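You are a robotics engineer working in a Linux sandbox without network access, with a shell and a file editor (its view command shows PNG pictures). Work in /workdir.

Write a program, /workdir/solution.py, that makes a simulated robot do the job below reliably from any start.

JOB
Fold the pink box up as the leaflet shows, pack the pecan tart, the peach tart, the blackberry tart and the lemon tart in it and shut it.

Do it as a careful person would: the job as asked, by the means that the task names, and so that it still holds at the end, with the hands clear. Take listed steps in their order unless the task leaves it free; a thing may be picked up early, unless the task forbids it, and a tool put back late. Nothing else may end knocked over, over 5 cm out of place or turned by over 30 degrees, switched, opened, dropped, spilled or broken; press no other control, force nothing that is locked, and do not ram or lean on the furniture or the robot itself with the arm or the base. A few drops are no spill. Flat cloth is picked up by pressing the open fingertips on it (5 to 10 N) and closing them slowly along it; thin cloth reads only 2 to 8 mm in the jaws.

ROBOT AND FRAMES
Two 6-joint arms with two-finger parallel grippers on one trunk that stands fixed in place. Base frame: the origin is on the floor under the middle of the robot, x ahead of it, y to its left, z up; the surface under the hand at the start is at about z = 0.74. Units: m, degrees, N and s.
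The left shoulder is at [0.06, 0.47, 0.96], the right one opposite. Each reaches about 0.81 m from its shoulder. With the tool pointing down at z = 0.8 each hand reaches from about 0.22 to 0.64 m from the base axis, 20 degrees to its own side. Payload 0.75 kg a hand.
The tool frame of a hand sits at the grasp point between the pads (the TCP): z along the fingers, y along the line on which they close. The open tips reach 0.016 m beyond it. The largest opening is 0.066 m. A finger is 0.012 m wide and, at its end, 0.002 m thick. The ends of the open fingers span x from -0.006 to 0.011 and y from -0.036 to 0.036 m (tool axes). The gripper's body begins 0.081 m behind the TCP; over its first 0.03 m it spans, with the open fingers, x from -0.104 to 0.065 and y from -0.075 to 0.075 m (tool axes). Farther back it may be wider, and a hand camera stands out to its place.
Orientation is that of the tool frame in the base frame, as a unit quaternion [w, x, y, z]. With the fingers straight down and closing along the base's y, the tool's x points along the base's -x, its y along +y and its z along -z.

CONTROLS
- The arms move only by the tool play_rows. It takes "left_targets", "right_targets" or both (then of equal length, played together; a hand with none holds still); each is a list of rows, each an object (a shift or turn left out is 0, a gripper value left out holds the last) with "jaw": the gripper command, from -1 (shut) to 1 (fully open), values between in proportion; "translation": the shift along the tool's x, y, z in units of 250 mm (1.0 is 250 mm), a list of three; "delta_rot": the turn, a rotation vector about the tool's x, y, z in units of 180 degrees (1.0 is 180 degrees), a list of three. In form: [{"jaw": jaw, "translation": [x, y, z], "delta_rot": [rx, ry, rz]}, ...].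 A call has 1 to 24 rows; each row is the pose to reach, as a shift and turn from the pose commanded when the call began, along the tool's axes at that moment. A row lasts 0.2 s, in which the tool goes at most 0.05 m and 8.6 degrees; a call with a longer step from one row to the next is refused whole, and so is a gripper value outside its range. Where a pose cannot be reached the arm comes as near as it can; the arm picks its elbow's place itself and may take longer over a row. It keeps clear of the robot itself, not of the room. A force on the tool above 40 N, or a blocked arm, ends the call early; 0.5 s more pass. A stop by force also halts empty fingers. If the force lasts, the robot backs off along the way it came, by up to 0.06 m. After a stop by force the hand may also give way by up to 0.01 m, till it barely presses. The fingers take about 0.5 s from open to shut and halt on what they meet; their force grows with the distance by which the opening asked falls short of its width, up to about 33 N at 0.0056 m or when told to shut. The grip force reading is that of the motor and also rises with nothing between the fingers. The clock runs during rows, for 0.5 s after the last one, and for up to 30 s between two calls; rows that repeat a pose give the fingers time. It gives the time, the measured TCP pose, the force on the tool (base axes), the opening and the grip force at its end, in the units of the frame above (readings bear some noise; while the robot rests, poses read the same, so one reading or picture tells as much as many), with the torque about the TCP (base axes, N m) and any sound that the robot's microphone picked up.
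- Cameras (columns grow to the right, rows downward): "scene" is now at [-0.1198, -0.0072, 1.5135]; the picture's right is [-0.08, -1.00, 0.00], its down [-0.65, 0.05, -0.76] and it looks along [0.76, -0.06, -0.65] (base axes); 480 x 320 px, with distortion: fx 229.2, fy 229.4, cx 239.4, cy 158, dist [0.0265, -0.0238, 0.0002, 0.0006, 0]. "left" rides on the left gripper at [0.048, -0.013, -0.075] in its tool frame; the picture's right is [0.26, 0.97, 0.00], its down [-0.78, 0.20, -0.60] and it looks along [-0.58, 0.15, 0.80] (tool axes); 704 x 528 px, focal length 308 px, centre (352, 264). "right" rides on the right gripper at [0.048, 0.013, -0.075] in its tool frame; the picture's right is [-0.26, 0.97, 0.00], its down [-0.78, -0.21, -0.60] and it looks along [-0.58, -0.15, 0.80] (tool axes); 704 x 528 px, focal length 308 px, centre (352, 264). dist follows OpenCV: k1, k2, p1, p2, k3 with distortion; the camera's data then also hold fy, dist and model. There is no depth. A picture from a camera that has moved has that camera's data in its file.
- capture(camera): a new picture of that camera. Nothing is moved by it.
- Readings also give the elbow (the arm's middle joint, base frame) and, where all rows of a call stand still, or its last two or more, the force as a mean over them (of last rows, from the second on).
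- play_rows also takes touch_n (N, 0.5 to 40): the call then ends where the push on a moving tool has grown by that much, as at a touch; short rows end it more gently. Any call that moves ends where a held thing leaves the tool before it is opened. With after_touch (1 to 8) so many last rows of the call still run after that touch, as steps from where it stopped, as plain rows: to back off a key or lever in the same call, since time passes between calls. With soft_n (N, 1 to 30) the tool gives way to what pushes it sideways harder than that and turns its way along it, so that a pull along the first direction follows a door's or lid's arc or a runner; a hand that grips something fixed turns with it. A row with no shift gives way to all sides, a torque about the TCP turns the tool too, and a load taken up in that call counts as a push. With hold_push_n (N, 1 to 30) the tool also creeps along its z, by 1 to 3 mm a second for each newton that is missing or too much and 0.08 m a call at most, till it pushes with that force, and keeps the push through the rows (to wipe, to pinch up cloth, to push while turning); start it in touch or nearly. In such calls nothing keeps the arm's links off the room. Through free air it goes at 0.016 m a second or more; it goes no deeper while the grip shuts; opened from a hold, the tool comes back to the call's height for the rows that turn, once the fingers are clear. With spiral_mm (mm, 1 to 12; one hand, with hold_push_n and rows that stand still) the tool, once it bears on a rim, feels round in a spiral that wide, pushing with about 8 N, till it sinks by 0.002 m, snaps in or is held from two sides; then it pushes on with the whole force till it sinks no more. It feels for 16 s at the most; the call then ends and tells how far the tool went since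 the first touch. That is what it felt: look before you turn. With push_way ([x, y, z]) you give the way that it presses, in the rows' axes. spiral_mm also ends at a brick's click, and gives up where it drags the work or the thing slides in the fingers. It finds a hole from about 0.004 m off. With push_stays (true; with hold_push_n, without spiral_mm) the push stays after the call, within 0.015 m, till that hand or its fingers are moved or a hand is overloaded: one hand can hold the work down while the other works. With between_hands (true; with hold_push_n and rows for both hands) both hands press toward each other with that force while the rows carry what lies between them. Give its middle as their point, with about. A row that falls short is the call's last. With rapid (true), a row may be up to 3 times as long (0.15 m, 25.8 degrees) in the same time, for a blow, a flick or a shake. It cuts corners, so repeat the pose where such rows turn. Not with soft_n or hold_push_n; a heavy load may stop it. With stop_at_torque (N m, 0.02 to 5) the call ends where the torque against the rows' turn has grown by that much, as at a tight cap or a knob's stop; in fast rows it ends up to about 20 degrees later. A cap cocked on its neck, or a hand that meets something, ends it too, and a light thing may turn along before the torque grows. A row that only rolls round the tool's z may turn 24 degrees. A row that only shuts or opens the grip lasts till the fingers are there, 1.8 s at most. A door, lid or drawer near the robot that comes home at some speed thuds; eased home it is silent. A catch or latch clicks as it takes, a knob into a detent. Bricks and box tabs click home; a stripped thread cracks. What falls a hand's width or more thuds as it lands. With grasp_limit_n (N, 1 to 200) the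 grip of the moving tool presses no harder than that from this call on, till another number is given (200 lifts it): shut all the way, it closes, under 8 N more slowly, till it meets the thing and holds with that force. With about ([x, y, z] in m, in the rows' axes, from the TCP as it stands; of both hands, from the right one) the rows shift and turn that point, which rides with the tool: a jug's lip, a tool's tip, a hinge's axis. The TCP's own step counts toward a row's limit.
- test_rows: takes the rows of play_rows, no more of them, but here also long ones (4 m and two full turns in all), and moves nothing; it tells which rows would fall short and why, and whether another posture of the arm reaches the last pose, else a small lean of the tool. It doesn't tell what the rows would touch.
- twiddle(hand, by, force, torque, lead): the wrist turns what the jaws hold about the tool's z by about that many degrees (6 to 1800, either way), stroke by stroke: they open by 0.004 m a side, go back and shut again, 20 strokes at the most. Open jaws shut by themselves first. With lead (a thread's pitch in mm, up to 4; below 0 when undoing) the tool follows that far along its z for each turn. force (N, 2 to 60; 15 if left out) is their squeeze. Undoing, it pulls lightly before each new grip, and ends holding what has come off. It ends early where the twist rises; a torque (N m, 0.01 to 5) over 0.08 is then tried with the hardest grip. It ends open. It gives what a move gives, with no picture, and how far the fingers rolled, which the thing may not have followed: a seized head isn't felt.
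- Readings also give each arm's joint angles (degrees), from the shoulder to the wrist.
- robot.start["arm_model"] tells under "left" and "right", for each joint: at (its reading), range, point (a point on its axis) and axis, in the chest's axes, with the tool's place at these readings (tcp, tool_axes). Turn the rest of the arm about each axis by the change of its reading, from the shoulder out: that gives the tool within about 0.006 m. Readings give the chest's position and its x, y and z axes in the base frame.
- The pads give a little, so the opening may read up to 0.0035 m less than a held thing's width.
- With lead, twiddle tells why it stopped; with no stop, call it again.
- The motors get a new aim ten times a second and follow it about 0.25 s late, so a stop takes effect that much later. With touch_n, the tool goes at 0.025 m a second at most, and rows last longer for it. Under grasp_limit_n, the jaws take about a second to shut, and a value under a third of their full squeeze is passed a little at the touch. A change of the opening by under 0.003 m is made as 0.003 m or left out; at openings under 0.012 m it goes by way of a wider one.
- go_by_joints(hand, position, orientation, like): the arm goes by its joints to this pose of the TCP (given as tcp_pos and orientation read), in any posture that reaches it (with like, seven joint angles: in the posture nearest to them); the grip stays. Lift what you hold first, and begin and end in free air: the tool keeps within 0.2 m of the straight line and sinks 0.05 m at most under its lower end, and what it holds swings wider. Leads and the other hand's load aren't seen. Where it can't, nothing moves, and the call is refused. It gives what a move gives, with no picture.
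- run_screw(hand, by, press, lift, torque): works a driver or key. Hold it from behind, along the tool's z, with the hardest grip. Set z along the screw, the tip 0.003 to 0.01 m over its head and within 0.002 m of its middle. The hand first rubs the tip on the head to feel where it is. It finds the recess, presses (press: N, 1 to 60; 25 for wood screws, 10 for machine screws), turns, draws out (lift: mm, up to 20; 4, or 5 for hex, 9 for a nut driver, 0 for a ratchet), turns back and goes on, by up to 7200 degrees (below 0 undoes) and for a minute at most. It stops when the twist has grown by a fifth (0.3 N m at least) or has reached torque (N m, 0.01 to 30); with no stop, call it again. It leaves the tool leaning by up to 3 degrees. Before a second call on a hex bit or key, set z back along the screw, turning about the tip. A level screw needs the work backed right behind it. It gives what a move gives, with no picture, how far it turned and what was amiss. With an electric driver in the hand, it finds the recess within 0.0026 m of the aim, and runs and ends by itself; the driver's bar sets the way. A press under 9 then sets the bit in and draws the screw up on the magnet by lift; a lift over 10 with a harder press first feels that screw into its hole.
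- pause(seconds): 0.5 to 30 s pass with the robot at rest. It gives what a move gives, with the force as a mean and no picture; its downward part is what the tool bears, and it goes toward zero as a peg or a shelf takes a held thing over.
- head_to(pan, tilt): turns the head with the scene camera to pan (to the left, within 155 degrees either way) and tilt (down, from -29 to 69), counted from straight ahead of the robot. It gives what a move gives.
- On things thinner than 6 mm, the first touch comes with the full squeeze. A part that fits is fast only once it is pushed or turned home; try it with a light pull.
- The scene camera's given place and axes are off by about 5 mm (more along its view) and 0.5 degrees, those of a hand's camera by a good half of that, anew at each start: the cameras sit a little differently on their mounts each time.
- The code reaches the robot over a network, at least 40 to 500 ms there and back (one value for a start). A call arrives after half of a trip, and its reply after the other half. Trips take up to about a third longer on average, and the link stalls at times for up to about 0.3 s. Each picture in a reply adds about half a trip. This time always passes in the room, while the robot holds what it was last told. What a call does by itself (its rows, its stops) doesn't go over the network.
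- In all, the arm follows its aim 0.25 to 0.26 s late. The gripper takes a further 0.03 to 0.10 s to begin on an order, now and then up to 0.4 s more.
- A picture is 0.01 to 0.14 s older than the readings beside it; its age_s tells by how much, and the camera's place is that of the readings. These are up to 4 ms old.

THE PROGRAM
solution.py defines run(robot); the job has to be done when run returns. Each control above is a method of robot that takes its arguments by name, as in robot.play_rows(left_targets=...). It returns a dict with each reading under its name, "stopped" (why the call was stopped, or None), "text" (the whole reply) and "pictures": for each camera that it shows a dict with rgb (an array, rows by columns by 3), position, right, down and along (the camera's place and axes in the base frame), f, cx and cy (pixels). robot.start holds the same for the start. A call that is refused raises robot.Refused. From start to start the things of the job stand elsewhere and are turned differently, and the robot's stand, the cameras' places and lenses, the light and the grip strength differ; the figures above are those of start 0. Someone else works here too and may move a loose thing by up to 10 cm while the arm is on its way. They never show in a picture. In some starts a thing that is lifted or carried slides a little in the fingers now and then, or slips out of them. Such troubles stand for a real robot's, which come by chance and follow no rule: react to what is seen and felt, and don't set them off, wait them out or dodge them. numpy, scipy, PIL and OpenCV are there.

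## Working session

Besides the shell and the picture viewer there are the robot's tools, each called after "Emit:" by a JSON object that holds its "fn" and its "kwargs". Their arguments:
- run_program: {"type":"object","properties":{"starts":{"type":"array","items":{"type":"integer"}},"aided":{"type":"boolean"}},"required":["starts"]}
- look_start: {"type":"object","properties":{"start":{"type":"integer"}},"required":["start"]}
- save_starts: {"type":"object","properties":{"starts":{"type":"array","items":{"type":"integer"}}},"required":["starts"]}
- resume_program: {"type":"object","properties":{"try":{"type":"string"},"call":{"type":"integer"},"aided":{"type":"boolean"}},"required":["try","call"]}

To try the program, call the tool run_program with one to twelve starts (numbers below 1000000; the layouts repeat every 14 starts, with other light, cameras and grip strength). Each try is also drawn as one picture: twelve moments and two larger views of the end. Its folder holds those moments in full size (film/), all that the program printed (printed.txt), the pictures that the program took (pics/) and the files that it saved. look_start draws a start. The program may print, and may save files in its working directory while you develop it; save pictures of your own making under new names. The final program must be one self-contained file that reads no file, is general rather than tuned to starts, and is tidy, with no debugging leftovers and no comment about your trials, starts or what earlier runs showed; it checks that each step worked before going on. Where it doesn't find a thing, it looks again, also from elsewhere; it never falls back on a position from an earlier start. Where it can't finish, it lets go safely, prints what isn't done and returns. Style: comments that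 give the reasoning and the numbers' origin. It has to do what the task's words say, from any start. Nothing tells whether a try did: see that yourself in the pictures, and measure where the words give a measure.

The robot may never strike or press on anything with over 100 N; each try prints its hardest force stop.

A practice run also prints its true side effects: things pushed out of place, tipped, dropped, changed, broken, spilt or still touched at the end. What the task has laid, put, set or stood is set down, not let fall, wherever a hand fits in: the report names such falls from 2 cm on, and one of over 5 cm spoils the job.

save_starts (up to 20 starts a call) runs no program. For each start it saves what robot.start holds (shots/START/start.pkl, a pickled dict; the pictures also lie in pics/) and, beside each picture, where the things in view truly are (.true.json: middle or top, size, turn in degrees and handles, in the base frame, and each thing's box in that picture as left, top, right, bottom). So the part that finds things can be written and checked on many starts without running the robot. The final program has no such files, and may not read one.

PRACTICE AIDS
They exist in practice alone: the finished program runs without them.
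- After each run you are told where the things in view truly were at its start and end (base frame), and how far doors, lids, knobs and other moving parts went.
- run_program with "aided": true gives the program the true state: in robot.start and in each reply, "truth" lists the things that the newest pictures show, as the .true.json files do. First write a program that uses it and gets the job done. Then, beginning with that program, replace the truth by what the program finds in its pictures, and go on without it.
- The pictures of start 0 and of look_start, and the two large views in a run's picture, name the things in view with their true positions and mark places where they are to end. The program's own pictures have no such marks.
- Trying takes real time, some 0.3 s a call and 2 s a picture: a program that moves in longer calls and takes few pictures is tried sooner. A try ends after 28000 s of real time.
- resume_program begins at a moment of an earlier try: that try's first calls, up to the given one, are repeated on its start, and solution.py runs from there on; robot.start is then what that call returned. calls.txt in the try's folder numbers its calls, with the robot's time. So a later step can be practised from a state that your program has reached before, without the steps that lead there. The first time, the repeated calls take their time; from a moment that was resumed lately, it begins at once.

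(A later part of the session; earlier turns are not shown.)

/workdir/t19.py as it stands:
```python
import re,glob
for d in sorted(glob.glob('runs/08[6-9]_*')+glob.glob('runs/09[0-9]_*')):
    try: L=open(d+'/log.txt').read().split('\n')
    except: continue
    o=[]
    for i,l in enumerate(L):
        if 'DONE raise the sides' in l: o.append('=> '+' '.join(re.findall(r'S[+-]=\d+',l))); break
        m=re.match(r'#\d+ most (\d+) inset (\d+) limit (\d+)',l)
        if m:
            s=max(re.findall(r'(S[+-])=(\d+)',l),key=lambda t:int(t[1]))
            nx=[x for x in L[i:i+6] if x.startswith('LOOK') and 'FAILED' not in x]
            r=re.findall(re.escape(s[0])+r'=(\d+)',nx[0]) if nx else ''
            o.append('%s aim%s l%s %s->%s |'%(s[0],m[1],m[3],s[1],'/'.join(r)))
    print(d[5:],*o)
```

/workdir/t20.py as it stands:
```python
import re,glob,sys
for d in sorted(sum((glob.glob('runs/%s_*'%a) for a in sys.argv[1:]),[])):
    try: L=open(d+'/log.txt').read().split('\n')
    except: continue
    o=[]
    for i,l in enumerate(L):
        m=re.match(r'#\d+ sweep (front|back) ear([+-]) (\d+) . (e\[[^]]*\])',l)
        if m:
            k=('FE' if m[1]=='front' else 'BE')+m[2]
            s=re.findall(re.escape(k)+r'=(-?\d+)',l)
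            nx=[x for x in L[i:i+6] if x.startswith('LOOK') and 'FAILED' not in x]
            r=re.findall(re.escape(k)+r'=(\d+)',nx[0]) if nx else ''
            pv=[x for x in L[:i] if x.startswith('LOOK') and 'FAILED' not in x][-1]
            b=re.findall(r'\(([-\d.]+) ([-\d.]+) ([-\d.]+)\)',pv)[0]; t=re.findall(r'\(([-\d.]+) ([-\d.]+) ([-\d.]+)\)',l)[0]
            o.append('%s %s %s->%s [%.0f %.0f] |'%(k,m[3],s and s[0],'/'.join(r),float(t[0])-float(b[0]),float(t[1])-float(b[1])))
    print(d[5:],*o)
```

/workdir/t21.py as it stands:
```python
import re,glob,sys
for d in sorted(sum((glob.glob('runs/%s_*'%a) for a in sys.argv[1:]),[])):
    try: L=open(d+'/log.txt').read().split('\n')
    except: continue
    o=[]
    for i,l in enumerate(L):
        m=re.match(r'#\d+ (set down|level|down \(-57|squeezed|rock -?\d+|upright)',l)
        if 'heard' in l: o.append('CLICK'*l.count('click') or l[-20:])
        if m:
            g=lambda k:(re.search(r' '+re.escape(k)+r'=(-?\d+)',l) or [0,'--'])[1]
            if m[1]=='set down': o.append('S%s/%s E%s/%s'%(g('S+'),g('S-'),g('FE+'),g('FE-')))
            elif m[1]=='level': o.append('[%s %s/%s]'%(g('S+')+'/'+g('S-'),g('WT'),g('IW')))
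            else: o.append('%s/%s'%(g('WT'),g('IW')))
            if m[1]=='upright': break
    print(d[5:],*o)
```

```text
truly, at the end (base frame, m): pink box middle [0.427, -0.037, 0.741], turned 2.0 degrees; pecan tart middle [0.455, -0.003, 0.754], turned 134.0 degrees; peach tart middle [0.399, -0.004, 0.754], turned -99.0 degrees; blackberry tart middle [0.458, -0.065, 0.754], turned -61.0 degrees; small baking sheet middle [0.391, -0.329, 0.744], turned 104.0 degrees; pink box wall top middle [0.43, -0.116, 0.793], turned to 80.7 degrees (shut 90.0, open 0.0); pink box front wall middle [0.43, -0.119, 0.767], turned to 89.5 degrees (shut 90.0, open 0.0); pink box inner wall middle [0.43, -0.112, 0.768], turned to 98.4 degrees (shut 90.0, open 0.0); pink box lid flap middle [0.43, -0.108, 0.766], turned to 87.4 degrees (shut 90.0, open 0.0); spindle holder middle [0.45, 0.77, 0.769], turned -90.0 degrees
truly, parts that move: pink box left side turns from 90 (shut) to 0 (open) degrees: -0 at the start, -0 to 146.9 on the way, 89.5 at the end; pink box left back ear turns from 90 (shut) to 0 (open) degrees: 0 at the start, -27.9 to 143.8 on the way, 89.6 at the end; pink box left front ear turns from 90 (shut) to 0 (open) degrees: -0 at the start, -27.9 to 148.1 on the way, 89.6 at the end; pink box back wall turns from 90 (shut) to 0 (open) degrees: -0 at the start, -0.3 to 90 on the way, 89.4 at the end; pink box left lid wing turns from 90 (shut) to 0 (open) degrees: 0 at the start, 0 to 158.9 on the way, 91.1 at the end; pink box front wall turns from 90 (shut) to 0 (open) degrees: -0 at the start, -0 to 90.5 on the way, 89.5 at the end; pink box wall top turns from 90 (shut) to 0 (open) degrees: -0 at the start, -0.1 to 99 on the way, 80.7 at the end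; pink box inner wall turns from 90 (shut) to 0 (open) degrees: 0 at the start, -0.1 to 113.1 on the way, 98.4 at the end

start 51: the program ran to its end; ended at 1181 s after 509 calls; force stops 1, the hardest at 40 N; side effects: none; picture: runs/095_start51/film.png
truly, at the start (base frame, m): pink box middle [0.473, 0.034, 0.741], turned 7.0 degrees; pecan tart middle [0.4, -0.243, 0.755], turned -99.0 degrees; pink box inside top [0.473, 0.036, 0.743], turned 7.0 degrees; peach tart middle [0.388, -0.324, 0.755], turned -62.0 degrees; blackberry tart middle [0.489, -0.257, 0.755], turned -25.0 degrees; lemon tart middle [0.477, -0.338, 0.755], turned 12.0 degrees; pink box left side middle [0.372, 0.022, 0.741], turned to -0.0 degrees (shut 90.0, open 0.0); pink box left back ear middle [0.359, 0.128, 0.741], turned to 0.0 degrees (shut 90.0, open 0.0); small baking sheet middle [0.438, -0.29, 0.744], turned -99.0 degrees; pink box left front ear middle [0.385, -0.085, 0.741], turned to -0.0 degrees (shut 90.0, open 0.0); pink box back wall middle [0.46, 0.141, 0.741], turned to -0.0 degrees (shut 90.0, open 0.0); pink box left lid wing middle [0.356, 0.234, 0.741], turned to 0.0 degrees (shut 90.0, open 0.0); pink box inner wall middle [0.493, -0.129, 0.741], turned to 0.0 degrees (shut 90.0, open 0.0); pink box front wall middle [0.486, -0.072, 0.741], turned to -0.0 degrees (shut 90.0, open 0.0); pink box wall top middle [0.49, -0.101, 0.741], turned to -0.0 degrees (shut 90.0, open 0.0); pink box lid middle [0.447, 0.242, 0.741], turned to 0.0 degrees (shut 90.0, open 0.0)
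truly, at the end (base frame, m): pink box middle [0.424, -0.043, 0.741], turned 1.0 degrees; pecan tart middle [0.394, -0.012, 0.754], turned 23.0 degrees; peach tart middle [0.454, -0.011, 0.754], turned 118.0 degrees; blackberry tart middle [0.39, -0.074, 0.754], turned -10.0 degrees; lemon tart middle [0.452, -0.071, 0.754], turned 132.0 degrees; small baking sheet middle [0.438, -0.29, 0.744], turned -99.0 degrees; pink box wall top middle [0.426, -0.121, 0.793], turned to 80.0 degrees (shut 90.0, open 0.0); pink box front wall middle [0.426, -0.124, 0.767], turned to 89.5 degrees (shut 90.0, open 0.0); pink box inner wall middle [0.426, -0.117, 0.768], turned to 99.1 degrees (shut 90.0, open 0.0); pink box lid flap middle [0.425, -0.114, 0.766], turned to 87.4 degrees (shut 90.0, open 0.0)
truly, parts that move: pink box left side turns from 90 (shut) to 0 (open) degrees: -0 at the start, -0 to 144.9 on the way, 89.5 at the end; pink box left back ear turns from 90 (shut) to 0 (open) degrees: 0 at the start, -18.4 to 149.6 on the way, 89.6 at the end; pink box left front ear turns from 90 (shut) to 0 (open) degrees: -0 at the start, -18.2 to 147.6 on the way, 89.6 at the end; pink box back wall turns from 90 (shut) to 0 (open) degrees: -0 at the start, -0.4 to 89.6 on the way, 89.4 at the end; pink box left lid wing turns from 90 (shut) to 0 (open) degrees: 0 at the start, 0 to 161.8 on the way, 91.1 at the end; pink box inner wall turns from 90 (shut) to 0 (open) degrees: 0 at the start, -0.1 to 109 on the way, 99.1 at the end; pink box front wall turns from 90 (shut) to 0 (open) degrees: -0 at the start, -0 to 90.6 on the way, 89.5 at the end; pink box wall top turns from 90 (shut) to 0 (open) degrees: -0 at the start, -0.2 to 98.9 on the way, 80 at the end
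```

```bash
cd /workdir; for d in runs/095_*; do echo == $d; grep -E "TROUBLE|GAVE|Error|File|END|STOP" $d/log.txt | cut -c1-230; done; python3 t21.py 095 | cut -c1-200; python3 t19.py | grep 095; python3 t20.py 095 | cut -c1-220
```

```text
== runs/095_start33
   STOP 54 stopped in row 4 (left hand): the force on the tool passed its limit at 40 N (the readings are from after the stop); the commanded pose is now the measured one
   STOP 102 stopped in row 10 (left hand): the held thing left the tool; the commanded pose is now the measured one
   STOP 333 stopped in row 11 (left hand): the held thing left the tool; the commanded pose is now the measured one
   STOP 360 stopped in row 9 (left hand): the held thing left the tool; the commanded pose is now the measured one
   STOP 487 stopped in row 10 (left hand): the held thing left the tool; the commanded pose is now the measured one
#653 END  (420.0 -37.0 1.0) FW=90 WT=81 IW=98 FL=87
== runs/095_start36
   STOP 133 stopped in row 14 (left hand): the held thing left the tool; the commanded pose is now the measured one
   STOP 135 stopped in row 1 (left hand): the held thing left the tool; the commanded pose is now the measured one
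   STOP 158 stopped in row 17 (left hand): the force on the tool passed its limit at 40 N (the readings are from after the stop); the commanded pose is now the measured one
   STOP 280 stopped in row 2 (right hand): the held thing left the tool; the commanded pose is now the measured one
   STOP 283 stopped in row 2 (right hand): the held thing left the tool; the commanded pose is now the measured one
   STOP 342 stopped in row 9 (left hand): the held thing left the tool; the commanded pose is now the measured one
   STOP 344 stopped in row 2 (left hand): the force on the tool passed its limit at 40 N (the readings are from after the stop); the commanded pose is now the measured one
   STOP 381 stopped in row 10 (left hand): the held thing left the tool; the commanded pose is now the measured one
#574 END  (421.0 -45.0 1.0) FW=90 WT=80 IW=99 FL=88
== runs/095_start37
   STOP 54 stopped in row 9 (left hand): the held thing left the tool; the commanded pose is now the measured one
   STOP 98 stopped in row 10 (left hand): the held thing left the tool; the commanded pose is now the measured one
   STOP 135 stopped in row 9 (left hand): the held thing left the tool; the commanded pose is now the measured one
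   STOP 256 stopped in row 1 (right hand): the held thing left the tool; the commanded pose is now the measured one
   STOP 403 stopped in row 10 (left hand): the held thing left the tool; the commanded pose is now the measured one
#553 END  (424.0 -37.0 1.0) FW=90 WT=81 IW=98 FL=88
== runs/095_start39
   STOP 94 stopped in row 9 (left hand): the held thing left the tool; the commanded pose is now the measured one
   STOP 123 stopped in row 16 (left hand): the held thing left the tool; the commanded pose is now the measured one
#505 END  (420.0 -35.0 2.0) FW=90 WT=81 IW=98 FL=87
== runs/095_start41
   STOP 41 stopped in row 9 (left hand): the held thing left the tool; the commanded pose is now the measured one
   STOP 81 stopped in row 10 (left hand): the held thing left the tool; the commanded pose is now the measured one
   STOP 313 stopped in row 10 (left hand): the held thing left the tool; the commanded pose is now the measured one
   STOP 372 stopped in row 10 (left hand): the held thing left the tool; the commanded pose is now the measured one
#511 END  (412.0 -37.0 1.0) FW=90 WT=81 IW=98 FL=87
== runs/095_start42
   STOP 52 stopped in row 4 (left hand): the force on the tool passed its limit at 40 N (the readings are from after the stop); the commanded pose is now the measured one
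   STOP 339 stopped in row 10 (left hand): the held thing left the tool; the commanded pose is now the measured one
#525 END  (419.0 -40.0 1.0) FW=90 WT=80 IW=99 FL=87
== runs/095_start45
   STOP 82 stopped in row 10 (left hand): the held thing left the tool; the commanded pose is now the measured one
   STOP 131 stopped in row 17 (left hand): the held thing left the tool; the commanded pose is now the measured one
   STOP 133 stopped in row 1 (left hand): the held thing left the tool; the commanded pose is now the measured one
   STOP 328 stopped in row 10 (left hand): the held thing left the tool; the commanded pose is now the measured one
   STOP 378 stopped in row 10 (left hand): the held thing left the tool; the commanded pose is now the measured one
#535 END  (426.0 -38.0 2.0) FW=90 WT=80 IW=99 FL=86
== runs/095_start46
   STOP 42 stopped in row 9 (left hand): the held thing left the tool; the commanded pose is now the measured one
   STOP 94 stopped in row 24 (left hand): the force on the tool passed its limit at 40 N (the readings are from after the stop); the commanded pose is now the measured one
   STOP 95 stopped in row 2 (left hand): the held thing left the tool; the commanded pose is now the measured one
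   STOP 146 stopped in row 5 (left hand): the force on the tool passed its limit at 40 N (the readings are from after the stop); the commanded pose is now the measured one
   STOP 327 stopped in row 10 (left hand): the held thing left the tool; the commanded pose is now the measured one
#520 END  (422.0 -40.0 1.0) FW=90 WT=81 IW=98 FL=88
== runs/095_start48
   STOP 116 stopped in row 20 (left hand): the force on the tool passed its limit at 40 N (the readings are from after the stop); the commanded pose is now the measured one
#556 END  (427.0 -37.0 2.0) FW=90 WT=81 IW=98 FL=87
== runs/095_start51
   STOP 72 stopped in row 10 (left hand): the held thing left the tool; the commanded pose is now the measured one
   STOP 114 stopped in row 9 (left hand): the held thing left the tool; the commanded pose is now the measured one
   STOP 152 stopped in row 7 (left hand): the force on the tool passed its limit at 40 N (the readings are from after the stop); the commanded pose is now the measured one
   STOP 322 stopped in row 10 (left hand): the held thing left the tool; the commanded pose is now the measured one
#509 END  (424.0 -43.0 1.0) FW=90 WT=80 IW=99 FL=87
== runs/095_start71
   STOP 38 stopped in row 10 (left hand): the held thing left the tool; the commanded pose is now the measured one
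   STOP 79 stopped in row 4 (left hand): the held thing left the tool; the commanded pose is now the measured one
   STOP 134 stopped in row 20 (left hand): the held thing left the tool; the commanded pose is now the measured one
   STOP 136 stopped in row 3 (left hand): the held thing left the tool; the commanded pose is now the measured one
TROUBLE #324 : the wing+ keeps moving away @ fold_lid_flaps prise straddle
TROUBLE #354 : the wing+ keeps moving away @ fold_lid_flaps prise straddle
TROUBLE #384 : the wing+ keeps moving away @ fold_lid_flaps prise straddle
TROUBLE #416 : the wing+ keeps moving away @ fold_lid_flaps prise straddle
GAVE UP fold the lid's wings and flap
== runs/095_start81
   STOP 43 stopped in row 9 (left hand): the held thing left the tool; the commanded pose is now the measured one
   STOP 83 stopped in row 10 (left hand): the held thing left the tool; the commanded pose is now the measured one
   STOP 109 stopped in row 19 (left hand): the held thing left the tool; the commanded pose is now the measured one
   STOP 382 stopped in row 10 (left hand): the held thing left the tool; the commanded pose is now the measured one
#532 END  (418.0 -35.0 1.0) FW=90 WT=81 IW=98 FL=87
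095_start33 S86/91 E91/86 [88/91 76/12] [92/89 79/10] 98/59 70/110 69/111 78/103 76/104 CLICKCLICK 81/100 81/100
095_start36 S86/91 E92/86 [88/91 76/11] [92/90 78/10] 97/62 76/105 73/107 CLICKCLICK 80/101 80/101
095_start37 S84/91 E88/85 [87/90 76/12] [91/89 78/10] 98/58 70/110 69/111 78/102 76/104 CLICKCLICK 81/100 81/100
095_start39 S86/91 E85/83 [88/91 79/12] [92/89 82/9] 98/60 70/110 69/111 78/102 76/104 CLICKCLICK 81/100 81/100
095_start41 S86/92 E86/88 [88/91 78/12] [91/90 79/10] 98/59 82/81 72/108 CLICKCLICK 80/100 80/100
095_start42 S84/91 E94/87 [87/91 76/13] [91/90 79/10] 97/62 69/111 67/113 78/103 68/112 CLICKCLICK 80/100 80/100
095_start45 S86/91 E88/84 [88/91 76/11] [91/89 78/10] 98/59 79/87 70/110 CLICKCLICK 79/101 80/101
095_start46 S84/91 E92/88 [87/91 76/12] [91/90 78/10] 98/59 70/110 68/112 76/104 74/106 CLICKCLICK 81/100 81/100
095_start48 S86/91 E90/86 [88/91 78/12] [91/89 80/9] 98/59 69/111 67/113 77/103 72/108 CLICKCLICK 81/100 81/100
095_start51 S86/91 E85/83 [87/90 77/12] [91/90 78/10] 98/59 70/103 71/109 CLICKCLICK 80/101 80/101
095_start71 S86/90 E90/88 [88/90 78/11] [92/89 80/9] 98/59 70/110 68/112 78/102 71/109 CLICKCLICK 81/100 81/100
095_start81 S86/91 E84/82 [87/91 76/11] [92/89 78/10] 98/60 76/91 69/111 78/102 77/104 CLICKCLICK 81/100 81/100
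095_start33 S+ aim150 l40 120->64/65 | S+ aim163 l40 137->79/77 | S+ aim163 l28 136->80/78 | S+ aim166 l36 148->86/86 | S- aim150 l32 139->78/77 | S- aim163 l28 145->85/84 | => S+=85 S-=84
095_start36 S+ aim150 l40 140->78/77 | S+ aim163 l40 143->84/83 | S+ aim166 l40 149->89/88 | S- aim142 l32 131->72/72 | S- aim163 l28 140->81/80 | S- aim166 l28 144->85/84 | => S+=87 S-=84
095_start37 S+ aim158 l40 142->80/79 | S+ aim163 l32 145->84/84 | S- aim158 l28 137->76/77 | S- aim163 l28 145->85/84 | => S+=84 S-=84
095_start39 S+ aim150 l40 136->78/77 | S+ aim163 l40 148->87/86 | S- aim142 l36 136->75/75 | S- aim163 l28 146->85/84 | => S+=86 S-=84
095_start41 S+ aim150 l40 138->78/77 | S+ aim163 l40 148->87/86 | S- aim142 l36 134->75/75 | S- aim163 l28 147->84/84 | S- aim166 l28 150->88/88 | => S+=85 S-=88
095_start42 S+ aim142 l40 132->74/73 | S+ aim163 l36 146->85/84 | S- aim150 l28 138->78/78 | S- aim163 l28 146->83/85 | S- aim166 l28 149->86/88 | => S+=83 S-=88
095_start45 S+ aim163 l40 144->82/82 | S+ aim163 l40 148->86/87 | S- aim142 l32 134->74/75 | S- aim163 l28 146->84/84 | => S+=86 S-=84
095_start46 S+ aim150 l40 130->73/72 | S+ aim163 l40 146->85/84 | S- aim142 l32 134->74/75 | S- aim163 l28 146-> | S- aim163 l28 147->85/86 | => S+=83 S-=86
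095_start48 S+ aim163 l40 91->66/66 | S+ aim158 l40 144->82/81 | S+ aim166 l40 148->87/86 | S- aim150 l32 137->77/76 | S- aim163 l28 147->85/85 | => S+=86 S-=85
095_start51 S+ aim142 l40 90->51/51 | S+ aim150 l40 136->77/76 | S+ aim163 l40 148->86/86 | S- aim150 l32 138->78/77 | S- aim163 l28 145->85/84 | => S+=85 S-=84
095_start71 S+ aim163 l40 149->87/86 | S- aim150 l28 139->79/78 | S- aim163 l28 145->85/84 | => S+=86 S-=84
095_start81 S+ aim158 l40 142->82/81 | S+ aim163 l40 135->81/81 | S+ aim166 l40 147->87/86 | S- aim142 l32 134->73/75 | S- aim163 l28 146->85/84 | => S+=86 S-=84
095_start33 FE- 153 153->87/86 [1 2] | FE+ 153 6->6/6 [0 1] | FE+ 165 162->92/92 [-3 3] | BE+ 156 152->86/85 [2 4] | BE- 156 149->84/84 [6 -3] |
095_start36 FE- 153 153->87/86 [2 -4] | FE+ 153 143->80/80 [5 -1] | FE+ 163 160->92/92 [-1 -2] | BE+ 156 146->83/82 [5 -4] | BE- 156 144->81/81 [2 -3] |
095_start37 FE- 153 151->87/85 [6 3] | FE+ 153 157->88/88 [5 3] | BE+ 156 147->84/83 [10 2] | BE- 156 145->81/82 [8 0] |
095_start39 FE- 153 147->84/83 [3 8] | FE+ 153 151->85/85 [0 6] | BE+ 156 144->82/81 [4 2] | BE- 156 146->83/82 [2 6] |
095_start41 FE- 153 140->79/79 [-8 1] | FE- 165 152->89/88 [-8 1] | FE+ 153 154->87/86 [-8 3] | BE+ 156 157->89/89 [-6 8] | BE- 156 155->87/88 [-4 2] |
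095_start42 FE- 153 135->76/75 [-5 3] | FE- 165 152->88/87 [-3 1] | FE+ 153 2->1/2 [-4 5] | FE+ 165 166->94/94 [-4 2] | BE+ 156 155->87/87 [-2 1] | BE- 156 148->83/83 [-0 2] |
095_start45 FE- 153 149->85/84 [5 0] | FE+ 153 157->89/88 [3 1] | BE+ 156 149->85/85 [8 0] | BE- 156 144->82/81 [12 -8] |
095_start46 FE- 153 145->81/81 [2 4] | FE- 161 150->88/88 [1 3] | FE+ 153 147->83/83 [3 2] | FE+ 158 160->91/92 [-1 3] | BE+ 156 146->83/82 [6 1] | BE- 156 146->83/82 [6 -1] |
095_start48 FE- 153 142->81/80 [4 -1] | FE- 162 148->86/87 [5 -1] | FE+ 153 158->90/90 [4 -1] | BE+ 156 148->84/83 [9 -2] | BE- 156 144->82/82 [7 -2] |
095_start51 FE- 153 148->85/83 [6 2] | FE+ 153 152->85/85 [6 3] | BE+ 156 148->84/84 [9 1] | BE- 156 150->85/85 [8 0] |
095_start71 FE- 153 143->81/80 [4 6] | FE- 161 150->89/88 [2 4] | FE+ 153 147->83/83 [5 5] | FE+ 158 156->90/90 [2 2] | BE+ 156 150->84/84 [5 3] | BE- 156 148->84/84 [5 3] |
095_start81 FE- 153 146->83/82 [4 7] | FE+ 153 149->84/84 [-0 6] | BE+ 156 146->83/82 [4 3] | BE- 156 147->83/83 [2 3] |
```

```bash
cd /workdir && cat lg.sh; grep -n "DONE raise the back" runs/095_start71/log.txt; awk '/DONE turn in the back ears/{f=1} f' runs/095_start71/log.txt | cut -c1-260 | head -50
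```

```text
# sh lg.sh RUN[_startN] FROMCALL TOCALL [drop-regex] [width]
d=$(ls -d runs/$1* | tail -1)
awk -v a=${2:-0} -v b=${3:-9999} '/^#[0-9]+/{n=substr($1,2)+0} n>=a&&n<=b' $d/log.txt | sed -E "s/${4:-ZZZZ}//g; s/\.0([ )])/\1/g; s/ +/ /g; s/stopped in row/row/; s/\(the readings.*//" | cut -c1-${5:-170}
138:#306 DONE raise the back wall  (430.0 45.0 1.0) S+=90 S-=89 BE+=86 BE-=84 WT=80 BW=32
#281 DONE turn in the back ears  (441.0 41.0 0.0) S+=91 S-=89 FE+=90 FE-=90 BE+=84 BE-=84 FW=90 WT=80 IW=99
CK 4 call 281 t 632.7
LOOK41  (443.1 36.6 -0.1)  sup 55/83 sd  | true (441.0 41.0 0.0) 
MOVED #284 : the box keeps moving away @ raise_back tip_back grip approach
LOOK42  (438.3 36.5 -0.0)  sup 85/106 sd  | true (441.0 41.0 0.0) 
#290 grip L e[-1.4 -0.6 -0.4] F[-5  8  2] w1.8 (443.0 41.0 1.0) S+=91 S-=89 FE+=90 FE-=90 BE+=84 BE-=84 FW=90 WT=80 IW=99 TILT2 z0.745
#291 carried L e[-0.3 -0.4  0.6] F[  7 -11  -3] w1.8 (432.0 44.0 0.0) S+=91 S-=89 FE+=90 FE-=90 BE+=84 BE-=84 FW=90 WT=80 IW=99 TILT3 z0.746
LOOK43  (428.4 40.5 0.1) S+=7 S-=90 sup 91/123 sd 1.0 0.5 | true (431.0 44.0 0.0) S+=91 S-=89
LOOK44  (428.6 41.2 -0.1)  sup 67/98 sd  | true (431.0 44.0 0.0) 
#299 grip L e[ 0.8  0.7 -1.2] F[-4  6  1] w1.8 (432.0 44.0 0.0) S+=91 S-=89 FE+=90 FE-=90 BE+=84 BE-=84 FW=90 WT=80 IW=99
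#301 tipped L e[-0.6 -0.2  0.7] F[ 0 -2  8] w1.8 (428.0 124.0 -1.0) S-=89 FE+=90 FE-=90 BE-=89 FW=90 WT=80 IW=99 BW=88 TILT88 z0.824
LOOK45  (429.0 40.7 0.3) BW=32 LID=-2 sup 163/235 sd 1.1 1.3 | true (430.0 45.0 1.0) BW=32
#306 DONE raise the back wall  (430.0 45.0 1.0) S+=90 S-=89 BE+=86 BE-=84 WT=80 BW=32
CK 5 call 306 t 685.0
LOOK46 FAILED (429.0 40.7 0.3)  sup 93/206 sd 1.5 | true (430.0 45.0 1.0) 
LOOK47 FAILED (429.0 40.7 0.3)  sup 107/205 sd 0.9 | true (430.0 45.0 1.0) 
LOOK48  (429.8 40.8 0.3)  sup 139/191 sd 1.8 | true (430.0 45.0 1.0) 
LOOK49 FAILED (429.8 40.8 0.3)  sup 105/213 sd  | true (430.0 45.0 1.0) 
LOOK50  (427.2 40.0 -0.3)  sup 139/207 sd  | true (430.0 45.0 1.0) 
LOOK51 FAILED (427.2 40.0 -0.3)  sup 73/214 sd  | true (430.0 45.0 1.0) 
LOOK52  (428.2 40.7 0.3)  sup 141/197 sd  | true (430.0 45.0 1.0) 
LOOK53 FAILED (428.2 40.7 0.3)  sup 75/211 sd  | true (430.0 45.0 1.0) 
LOOK54  (427.0 39.7 -0.2)  sup 131/199 sd  | true (430.0 45.0 1.0) 
TROUBLE #324 : the wing+ keeps moving away @ fold_lid_flaps prise straddle
#325 state  (430.0 45.0 1.0) S+=90 S-=89 FE+=90 FE-=90 BE+=86 BE-=84 FW=90 WT=80 IW=99 BW=32
LOOK55  (426.7 44.7 -0.1)  sup 37/42 sd  | true (430.0 45.0 1.0) 
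LOOK56 FAILED (427.5 39.4 -0.2) S-=90 FE+=83 FE-=89 BE+=81 BE-=85 FW=91 WT=79 IW=99 BW=32 LID=-1 sup 180/285 sd 0.5 1.5 10.0 10.0 0.6 1.4 4.6 3.9 0.8 1.0 1.0 2.4 10.0 | true (430.0 45.0 1.0) S-=89 FE+=90 FE-=90 BE+=86 BE-=84 FW=90 WT=80 IW=99 BW=32
LOOK57 FAILED (426.0 39.3 -0.1) S-=91 FE+=83 FE-=89 BE+=81 BE-=85 FW=91 WT=75 IW=103 BW=33 LID=-2 W+=-2 W-=-1 sup 186/282 sd 0.4 10.0 10.0 10.0 0.8 1.0 5.5 5.0 1.3 1.6 1.5 1.6 7.1 | true (430.0 45.0 1.0) S-=89 FE+=90 FE-=90 BE+=86 BE-=84 FW=90 WT=80 IW=99 BW=3
LOOK58 FAILED (426.0 39.3 -0.1) W+=-2 sup 72/225 sd 1.8 | true (430.0 45.0 1.0) 
LOOK59 FAILED (426.0 39.3 -0.1) W+=-2 sup 74/209 sd 0.9 | true (430.0 45.0 1.0) 
LOOK60  (429.2 40.5 0.2)  sup 143/200 sd 1.9 | true (430.0 45.0 1.0) 
LOOK61 FAILED (429.2 40.5 0.2)  sup 121/224 sd  | true (430.0 45.0 1.0) 
LOOK62 FAILED (429.2 40.5 0.2)  sup 43/128 sd  | true (430.0 45.0 1.0) 
LOOK63  (428.0 40.2 -0.1)  sup 101/155 sd  | true (430.0 45.0 1.0) 
LOOK64 FAILED (428.0 40.2 -0.1)  sup 104/225 sd  | true (430.0 45.0 1.0) 
LOOK65  (428.2 40.5 0.3)  sup 154/208 sd  | true (430.0 45.0 1.0) 
LOOK66 FAILED (428.2 40.5 0.3)  sup 60/224 sd  | true (430.0 45.0 1.0) 
LOOK67  (428.7 40.6 0.4)  sup 146/207 sd  | true (430.0 45.0 1.0) 
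TROUBLE #354 : the wing+ keeps moving away @ fold_lid_flaps prise straddle
#355 state  (430.0 45.0 1.0) S+=90 S-=89 FE+=90 FE-=90 BE+=86 BE-=84 FW=90 WT=80 IW=99 BW=32
LOOK68  (428.0 43.8 0.1)  sup 38/43 sd  | true (430.0 45.0 1.0) 
LOOK69 FAILED (427.4 39.8 -0.3) S-=91 FE+=79 FE-=88 BE+=82 BE-=85 FW=92 WT=78 IW=100 BW=32 LID=-1 sup 190/282 sd 0.4 2.8 10.0 10.0 0.6 1.2 4.5 3.9 0.8 1.0 1.0 2.3 10.0 | true (430.0 45.0 1.0) S-=89 FE+=90 FE-=90 BE+=86 BE-=84 FW=90 WT=80 IW=99 BW=32
LOOK70 FAILED (429.5 39.1 0.0) S-=91 FE+=79 FE-=88 BE+=82 BE-=85 FW=88 WT=83 IW=98 BW=32 LID=-2 W-=2 sup 203/304 sd 0.4 2.4 10.0 10.0 0.7 1.5 4.1 3.3 0.8 1.2 1.8 3.0 10.0 | true (430.0 45.0 1.0) S-=89 FE+=90 FE-=90 BE+=86 BE-=84 FW=90 WT=80 IW=99 BW=32
LOOK71 FAILED (429.5 39.1 0.0)  sup 71/213 sd 1.3 | true (430.0 45.0 1.0) 
LOOK72 FAILED (429.5 39.1 0.0)  sup 10/204 sd 0.9 | true (430.0 45.0 1.0) 
LOOK73  (429.7 40.8 0.3) W+=1 sup 146/195 sd 1.9 | true (430.0 45.0 1.0) 
LOOK74 FAILED (429.7 40.8 0.3)  sup 103/213 sd  | true (430.0 45.0 1.0) 
LOOK75  (427.3 38.4 0.1)  sup 87/144 sd  | true (430.0 45.0 1.0) 
LOOK76 FAILED (427.3 38.4 0.1)  sup 64/212 sd  | true (430.0 45.0 1.0) 
LOOK77  (427.9 40.5 0.4)  sup 139/191 sd  | true (430.0 45.0 1.0) 
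```

```bash
cd /workdir && for s in 33 42; do echo == $s; awk '/DONE raise the sides/{f=1} /DONE turn in the front/{f=0} f' runs/095_start$s/log.txt | cut -c1-260; done
```

```text
== 33
#211 DONE raise the sides  (416.0 213.0 -7.0) S+=85 S-=84 FE+=-10 FE-=-9 BE+=-10 BE-=-9
CK 1 call 211 t 461.1
LOOK40  (416.8 211.2 -6.4)  sup 61/63 sd  | true (416.0 213.0 -7.0) 
#216 grip L e[ 0.3 -1.  -0.2] F[-3  2  1] w1.8 (417.0 213.0 -7.0) S+=85 S-=85 FE+=-10 FE-=-9 BE+=-10 BE-=-9
#217 carried L e[2.1 2.7 0.3] F[-5 10  2] w1.8 (432.0 48.0 0.0) S+=85 S-=86 FE+=-10 FE-=-9 BE+=-10 BE-=-9
LOOK41  (432.3 45.8 0.3) S+=17 S-=85 sup 74/90 sd 1.2 1.0 | true (432.0 48.0 0.0) S+=85 S-=84
LOOK42  (431.7 47.1 0.2)  sup 53/56 sd  | true (432.0 48.0 0.0) 
#224 grip L e[-0.4  0.1 -0.3] F[-3  5  3] w1.8 (432.0 48.0 0.0) S+=85 S-=85 FE-=-9 BE+=-10 BE-=-9
   anchor 225 right [0.2 0.1 0.4]
#229 sweep front ear- 153 R e[ 3.9 -2.7  0.1] F[-3 -7  1] w0.0 (433.0 49.0 1.0) S+=85 S-=85 FE+=-10 FE-=153 BE-=-9
LOOK43  (434.8 45.6 1.4) S-=86 FE-=87 sup 179/276 sd 0.4 0.4 | true (433.0 49.0 1.0) S-=85 FE-=86
LOOK44 FAILED (434.8 45.6 1.4)  sup 66/155 sd  | true (433.0 49.0 1.0) 
LOOK45  (433.6 47.8 0.9)  sup 192/219 sd  | true (433.0 49.0 1.0) 
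#243 grip L e[-0.1  0.3 -0.5] F[-5  2  3] w1.8 (434.0 48.0 1.0) S+=86 S-=84 FE+=-10 FE-=86 BE+=-10 BE-=-9
#248 sweep front ear+ 153 R e[ 8.5 -3.4  6.5] F[-7 -9  5] w0.0 (434.0 49.0 1.0) S+=86 S-=84 FE+=6 FE-=86 BE+=-10
LOOK46  (436.3 46.9 0.8) S+=88 FE+=6 sup 161/169 sd 0.5 1.0 | true (433.0 49.0 1.0) S+=87 FE+=6
#254 sweep front ear+ 165 R e[-2.   2.1 -0.1] F[-8 -8  1] w0.0 (433.0 50.0 1.0) S+=86 S-=84 FE+=162 FE-=86 BE+=-10
LOOK47  (437.1 46.6 0.8) S+=88 FE+=92 sup 217/231 sd 0.4 0.3 | true (434.0 50.0 1.0) S+=86 FE+=92
== 42
#167 DONE raise the sides  (430.0 192.0 9.0) S+=83 S-=88 FE-=-13 BE+=-7 BE-=-13
CK 1 call 167 t 367.1
LOOK29  (433.8 187.6 8.1)  sup 94/108 sd  | true (430.0 192.0 9.0) 
#173 grip L e[ 0.6 -0.5 -0.1] F[-1  1  5] w1.8 (432.0 192.0 9.0) S+=83 S-=87 FE+=-7 FE-=-13 BE+=-7 BE-=-13
#174 carried L e[-0.5 -1.1 -1.4] F[-5  9  2] w1.8 (427.0 42.0 1.0) S+=83 S-=86 FE+=-7 FE-=-13 BE+=-7 BE-=-13
LOOK30  (429.1 38.8 0.3) S+=17 S-=86 sup 87/115 sd 1.1 0.6 | true (427.0 41.0 1.0) S+=83 S-=86
LOOK31  (431.0 39.4 0.7)  sup 56/57 sd  | true (427.0 41.0 1.0) 
#183 grip L e[ 0.   0.2 -0.2] F[ 4 -4  0] w1.8 (426.0 41.0 1.0) S+=83 S-=86 FE-=-13 BE+=-7 BE-=-13
   anchor 184 right [ 0.5  0.2 -0. ]
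#188 sweep front ear- 153 R e[ 3.9 -3.7 -1.3] F[-6 -7  2] w0.0 (426.0 42.0 1.0) S+=83 S-=86 FE+=-7 FE-=135 BE-=-13
LOOK32 FAILED (427.8 40.1 0.7) S-=86 FE-=76 sup 166/267 sd 0.3 0.6 | true (426.0 42.0 1.0) S-=86 FE-=75
LOOK33 FAILED (427.8 40.1 0.7) S-=86 FE-=76 sup 91/181 sd 0.4 0.5 | true (425.0 42.0 1.0) S-=86 FE-=75
LOOK34  (427.9 40.6 0.2) S-=86 FE-=76 sup 205/259 sd 0.5 0.6 | true (425.0 42.0 1.0) S-=86 FE-=75
#199 sweep front ear- 165 R e[ 3.8 -3.  -0.5] F[-5 -8  1] w0.0 (425.0 42.0 0.0) S+=83 S-=86 FE+=-7 FE-=152 BE-=-13
LOOK35  (426.5 40.2 0.3) S-=86 FE-=88 sup 186/277 sd 0.3 0.4 | true (425.0 42.0 0.0) S-=86 FE-=87
LOOK36  (427.1 38.3 0.3)  sup 98/161 sd  | true (424.0 41.0 1.0) 
#210 grip L e[ 1.  -0.2  3.8] F[ 8 -3  0] w1.8 (424.0 41.0 1.0) S+=85 S-=86 FE+=-7 FE-=87 BE+=-7 BE-=-13
#214 sweep front ear+ 153 R e[ 3.8 -1.5  2.7] F[-7 -8  3] w0.0 (423.0 43.0 0.0) S+=87 S-=86 FE+=2 FE-=87 BE+=-7
LOOK37  (426.4 41.5 -0.3) S+=88 FE+=1 sup 164/170 sd 0.5 1.1 | true (423.0 43.0 0.0) S+=87 FE+=2
#221 sweep front ear+ 165 R e[ 1.  -3.3 -2. ] F[ -9 -10   2] w0.0 (422.0 44.0 0.0) S+=86 S-=86 FE+=166 FE-=87 BE+=-7
LOOK38  (425.9 42.5 -0.4) S+=88 FE+=94 sup 236/243 sd 0.4 0.3 | true (422.0 44.0 0.0) S+=86 FE+=94
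```

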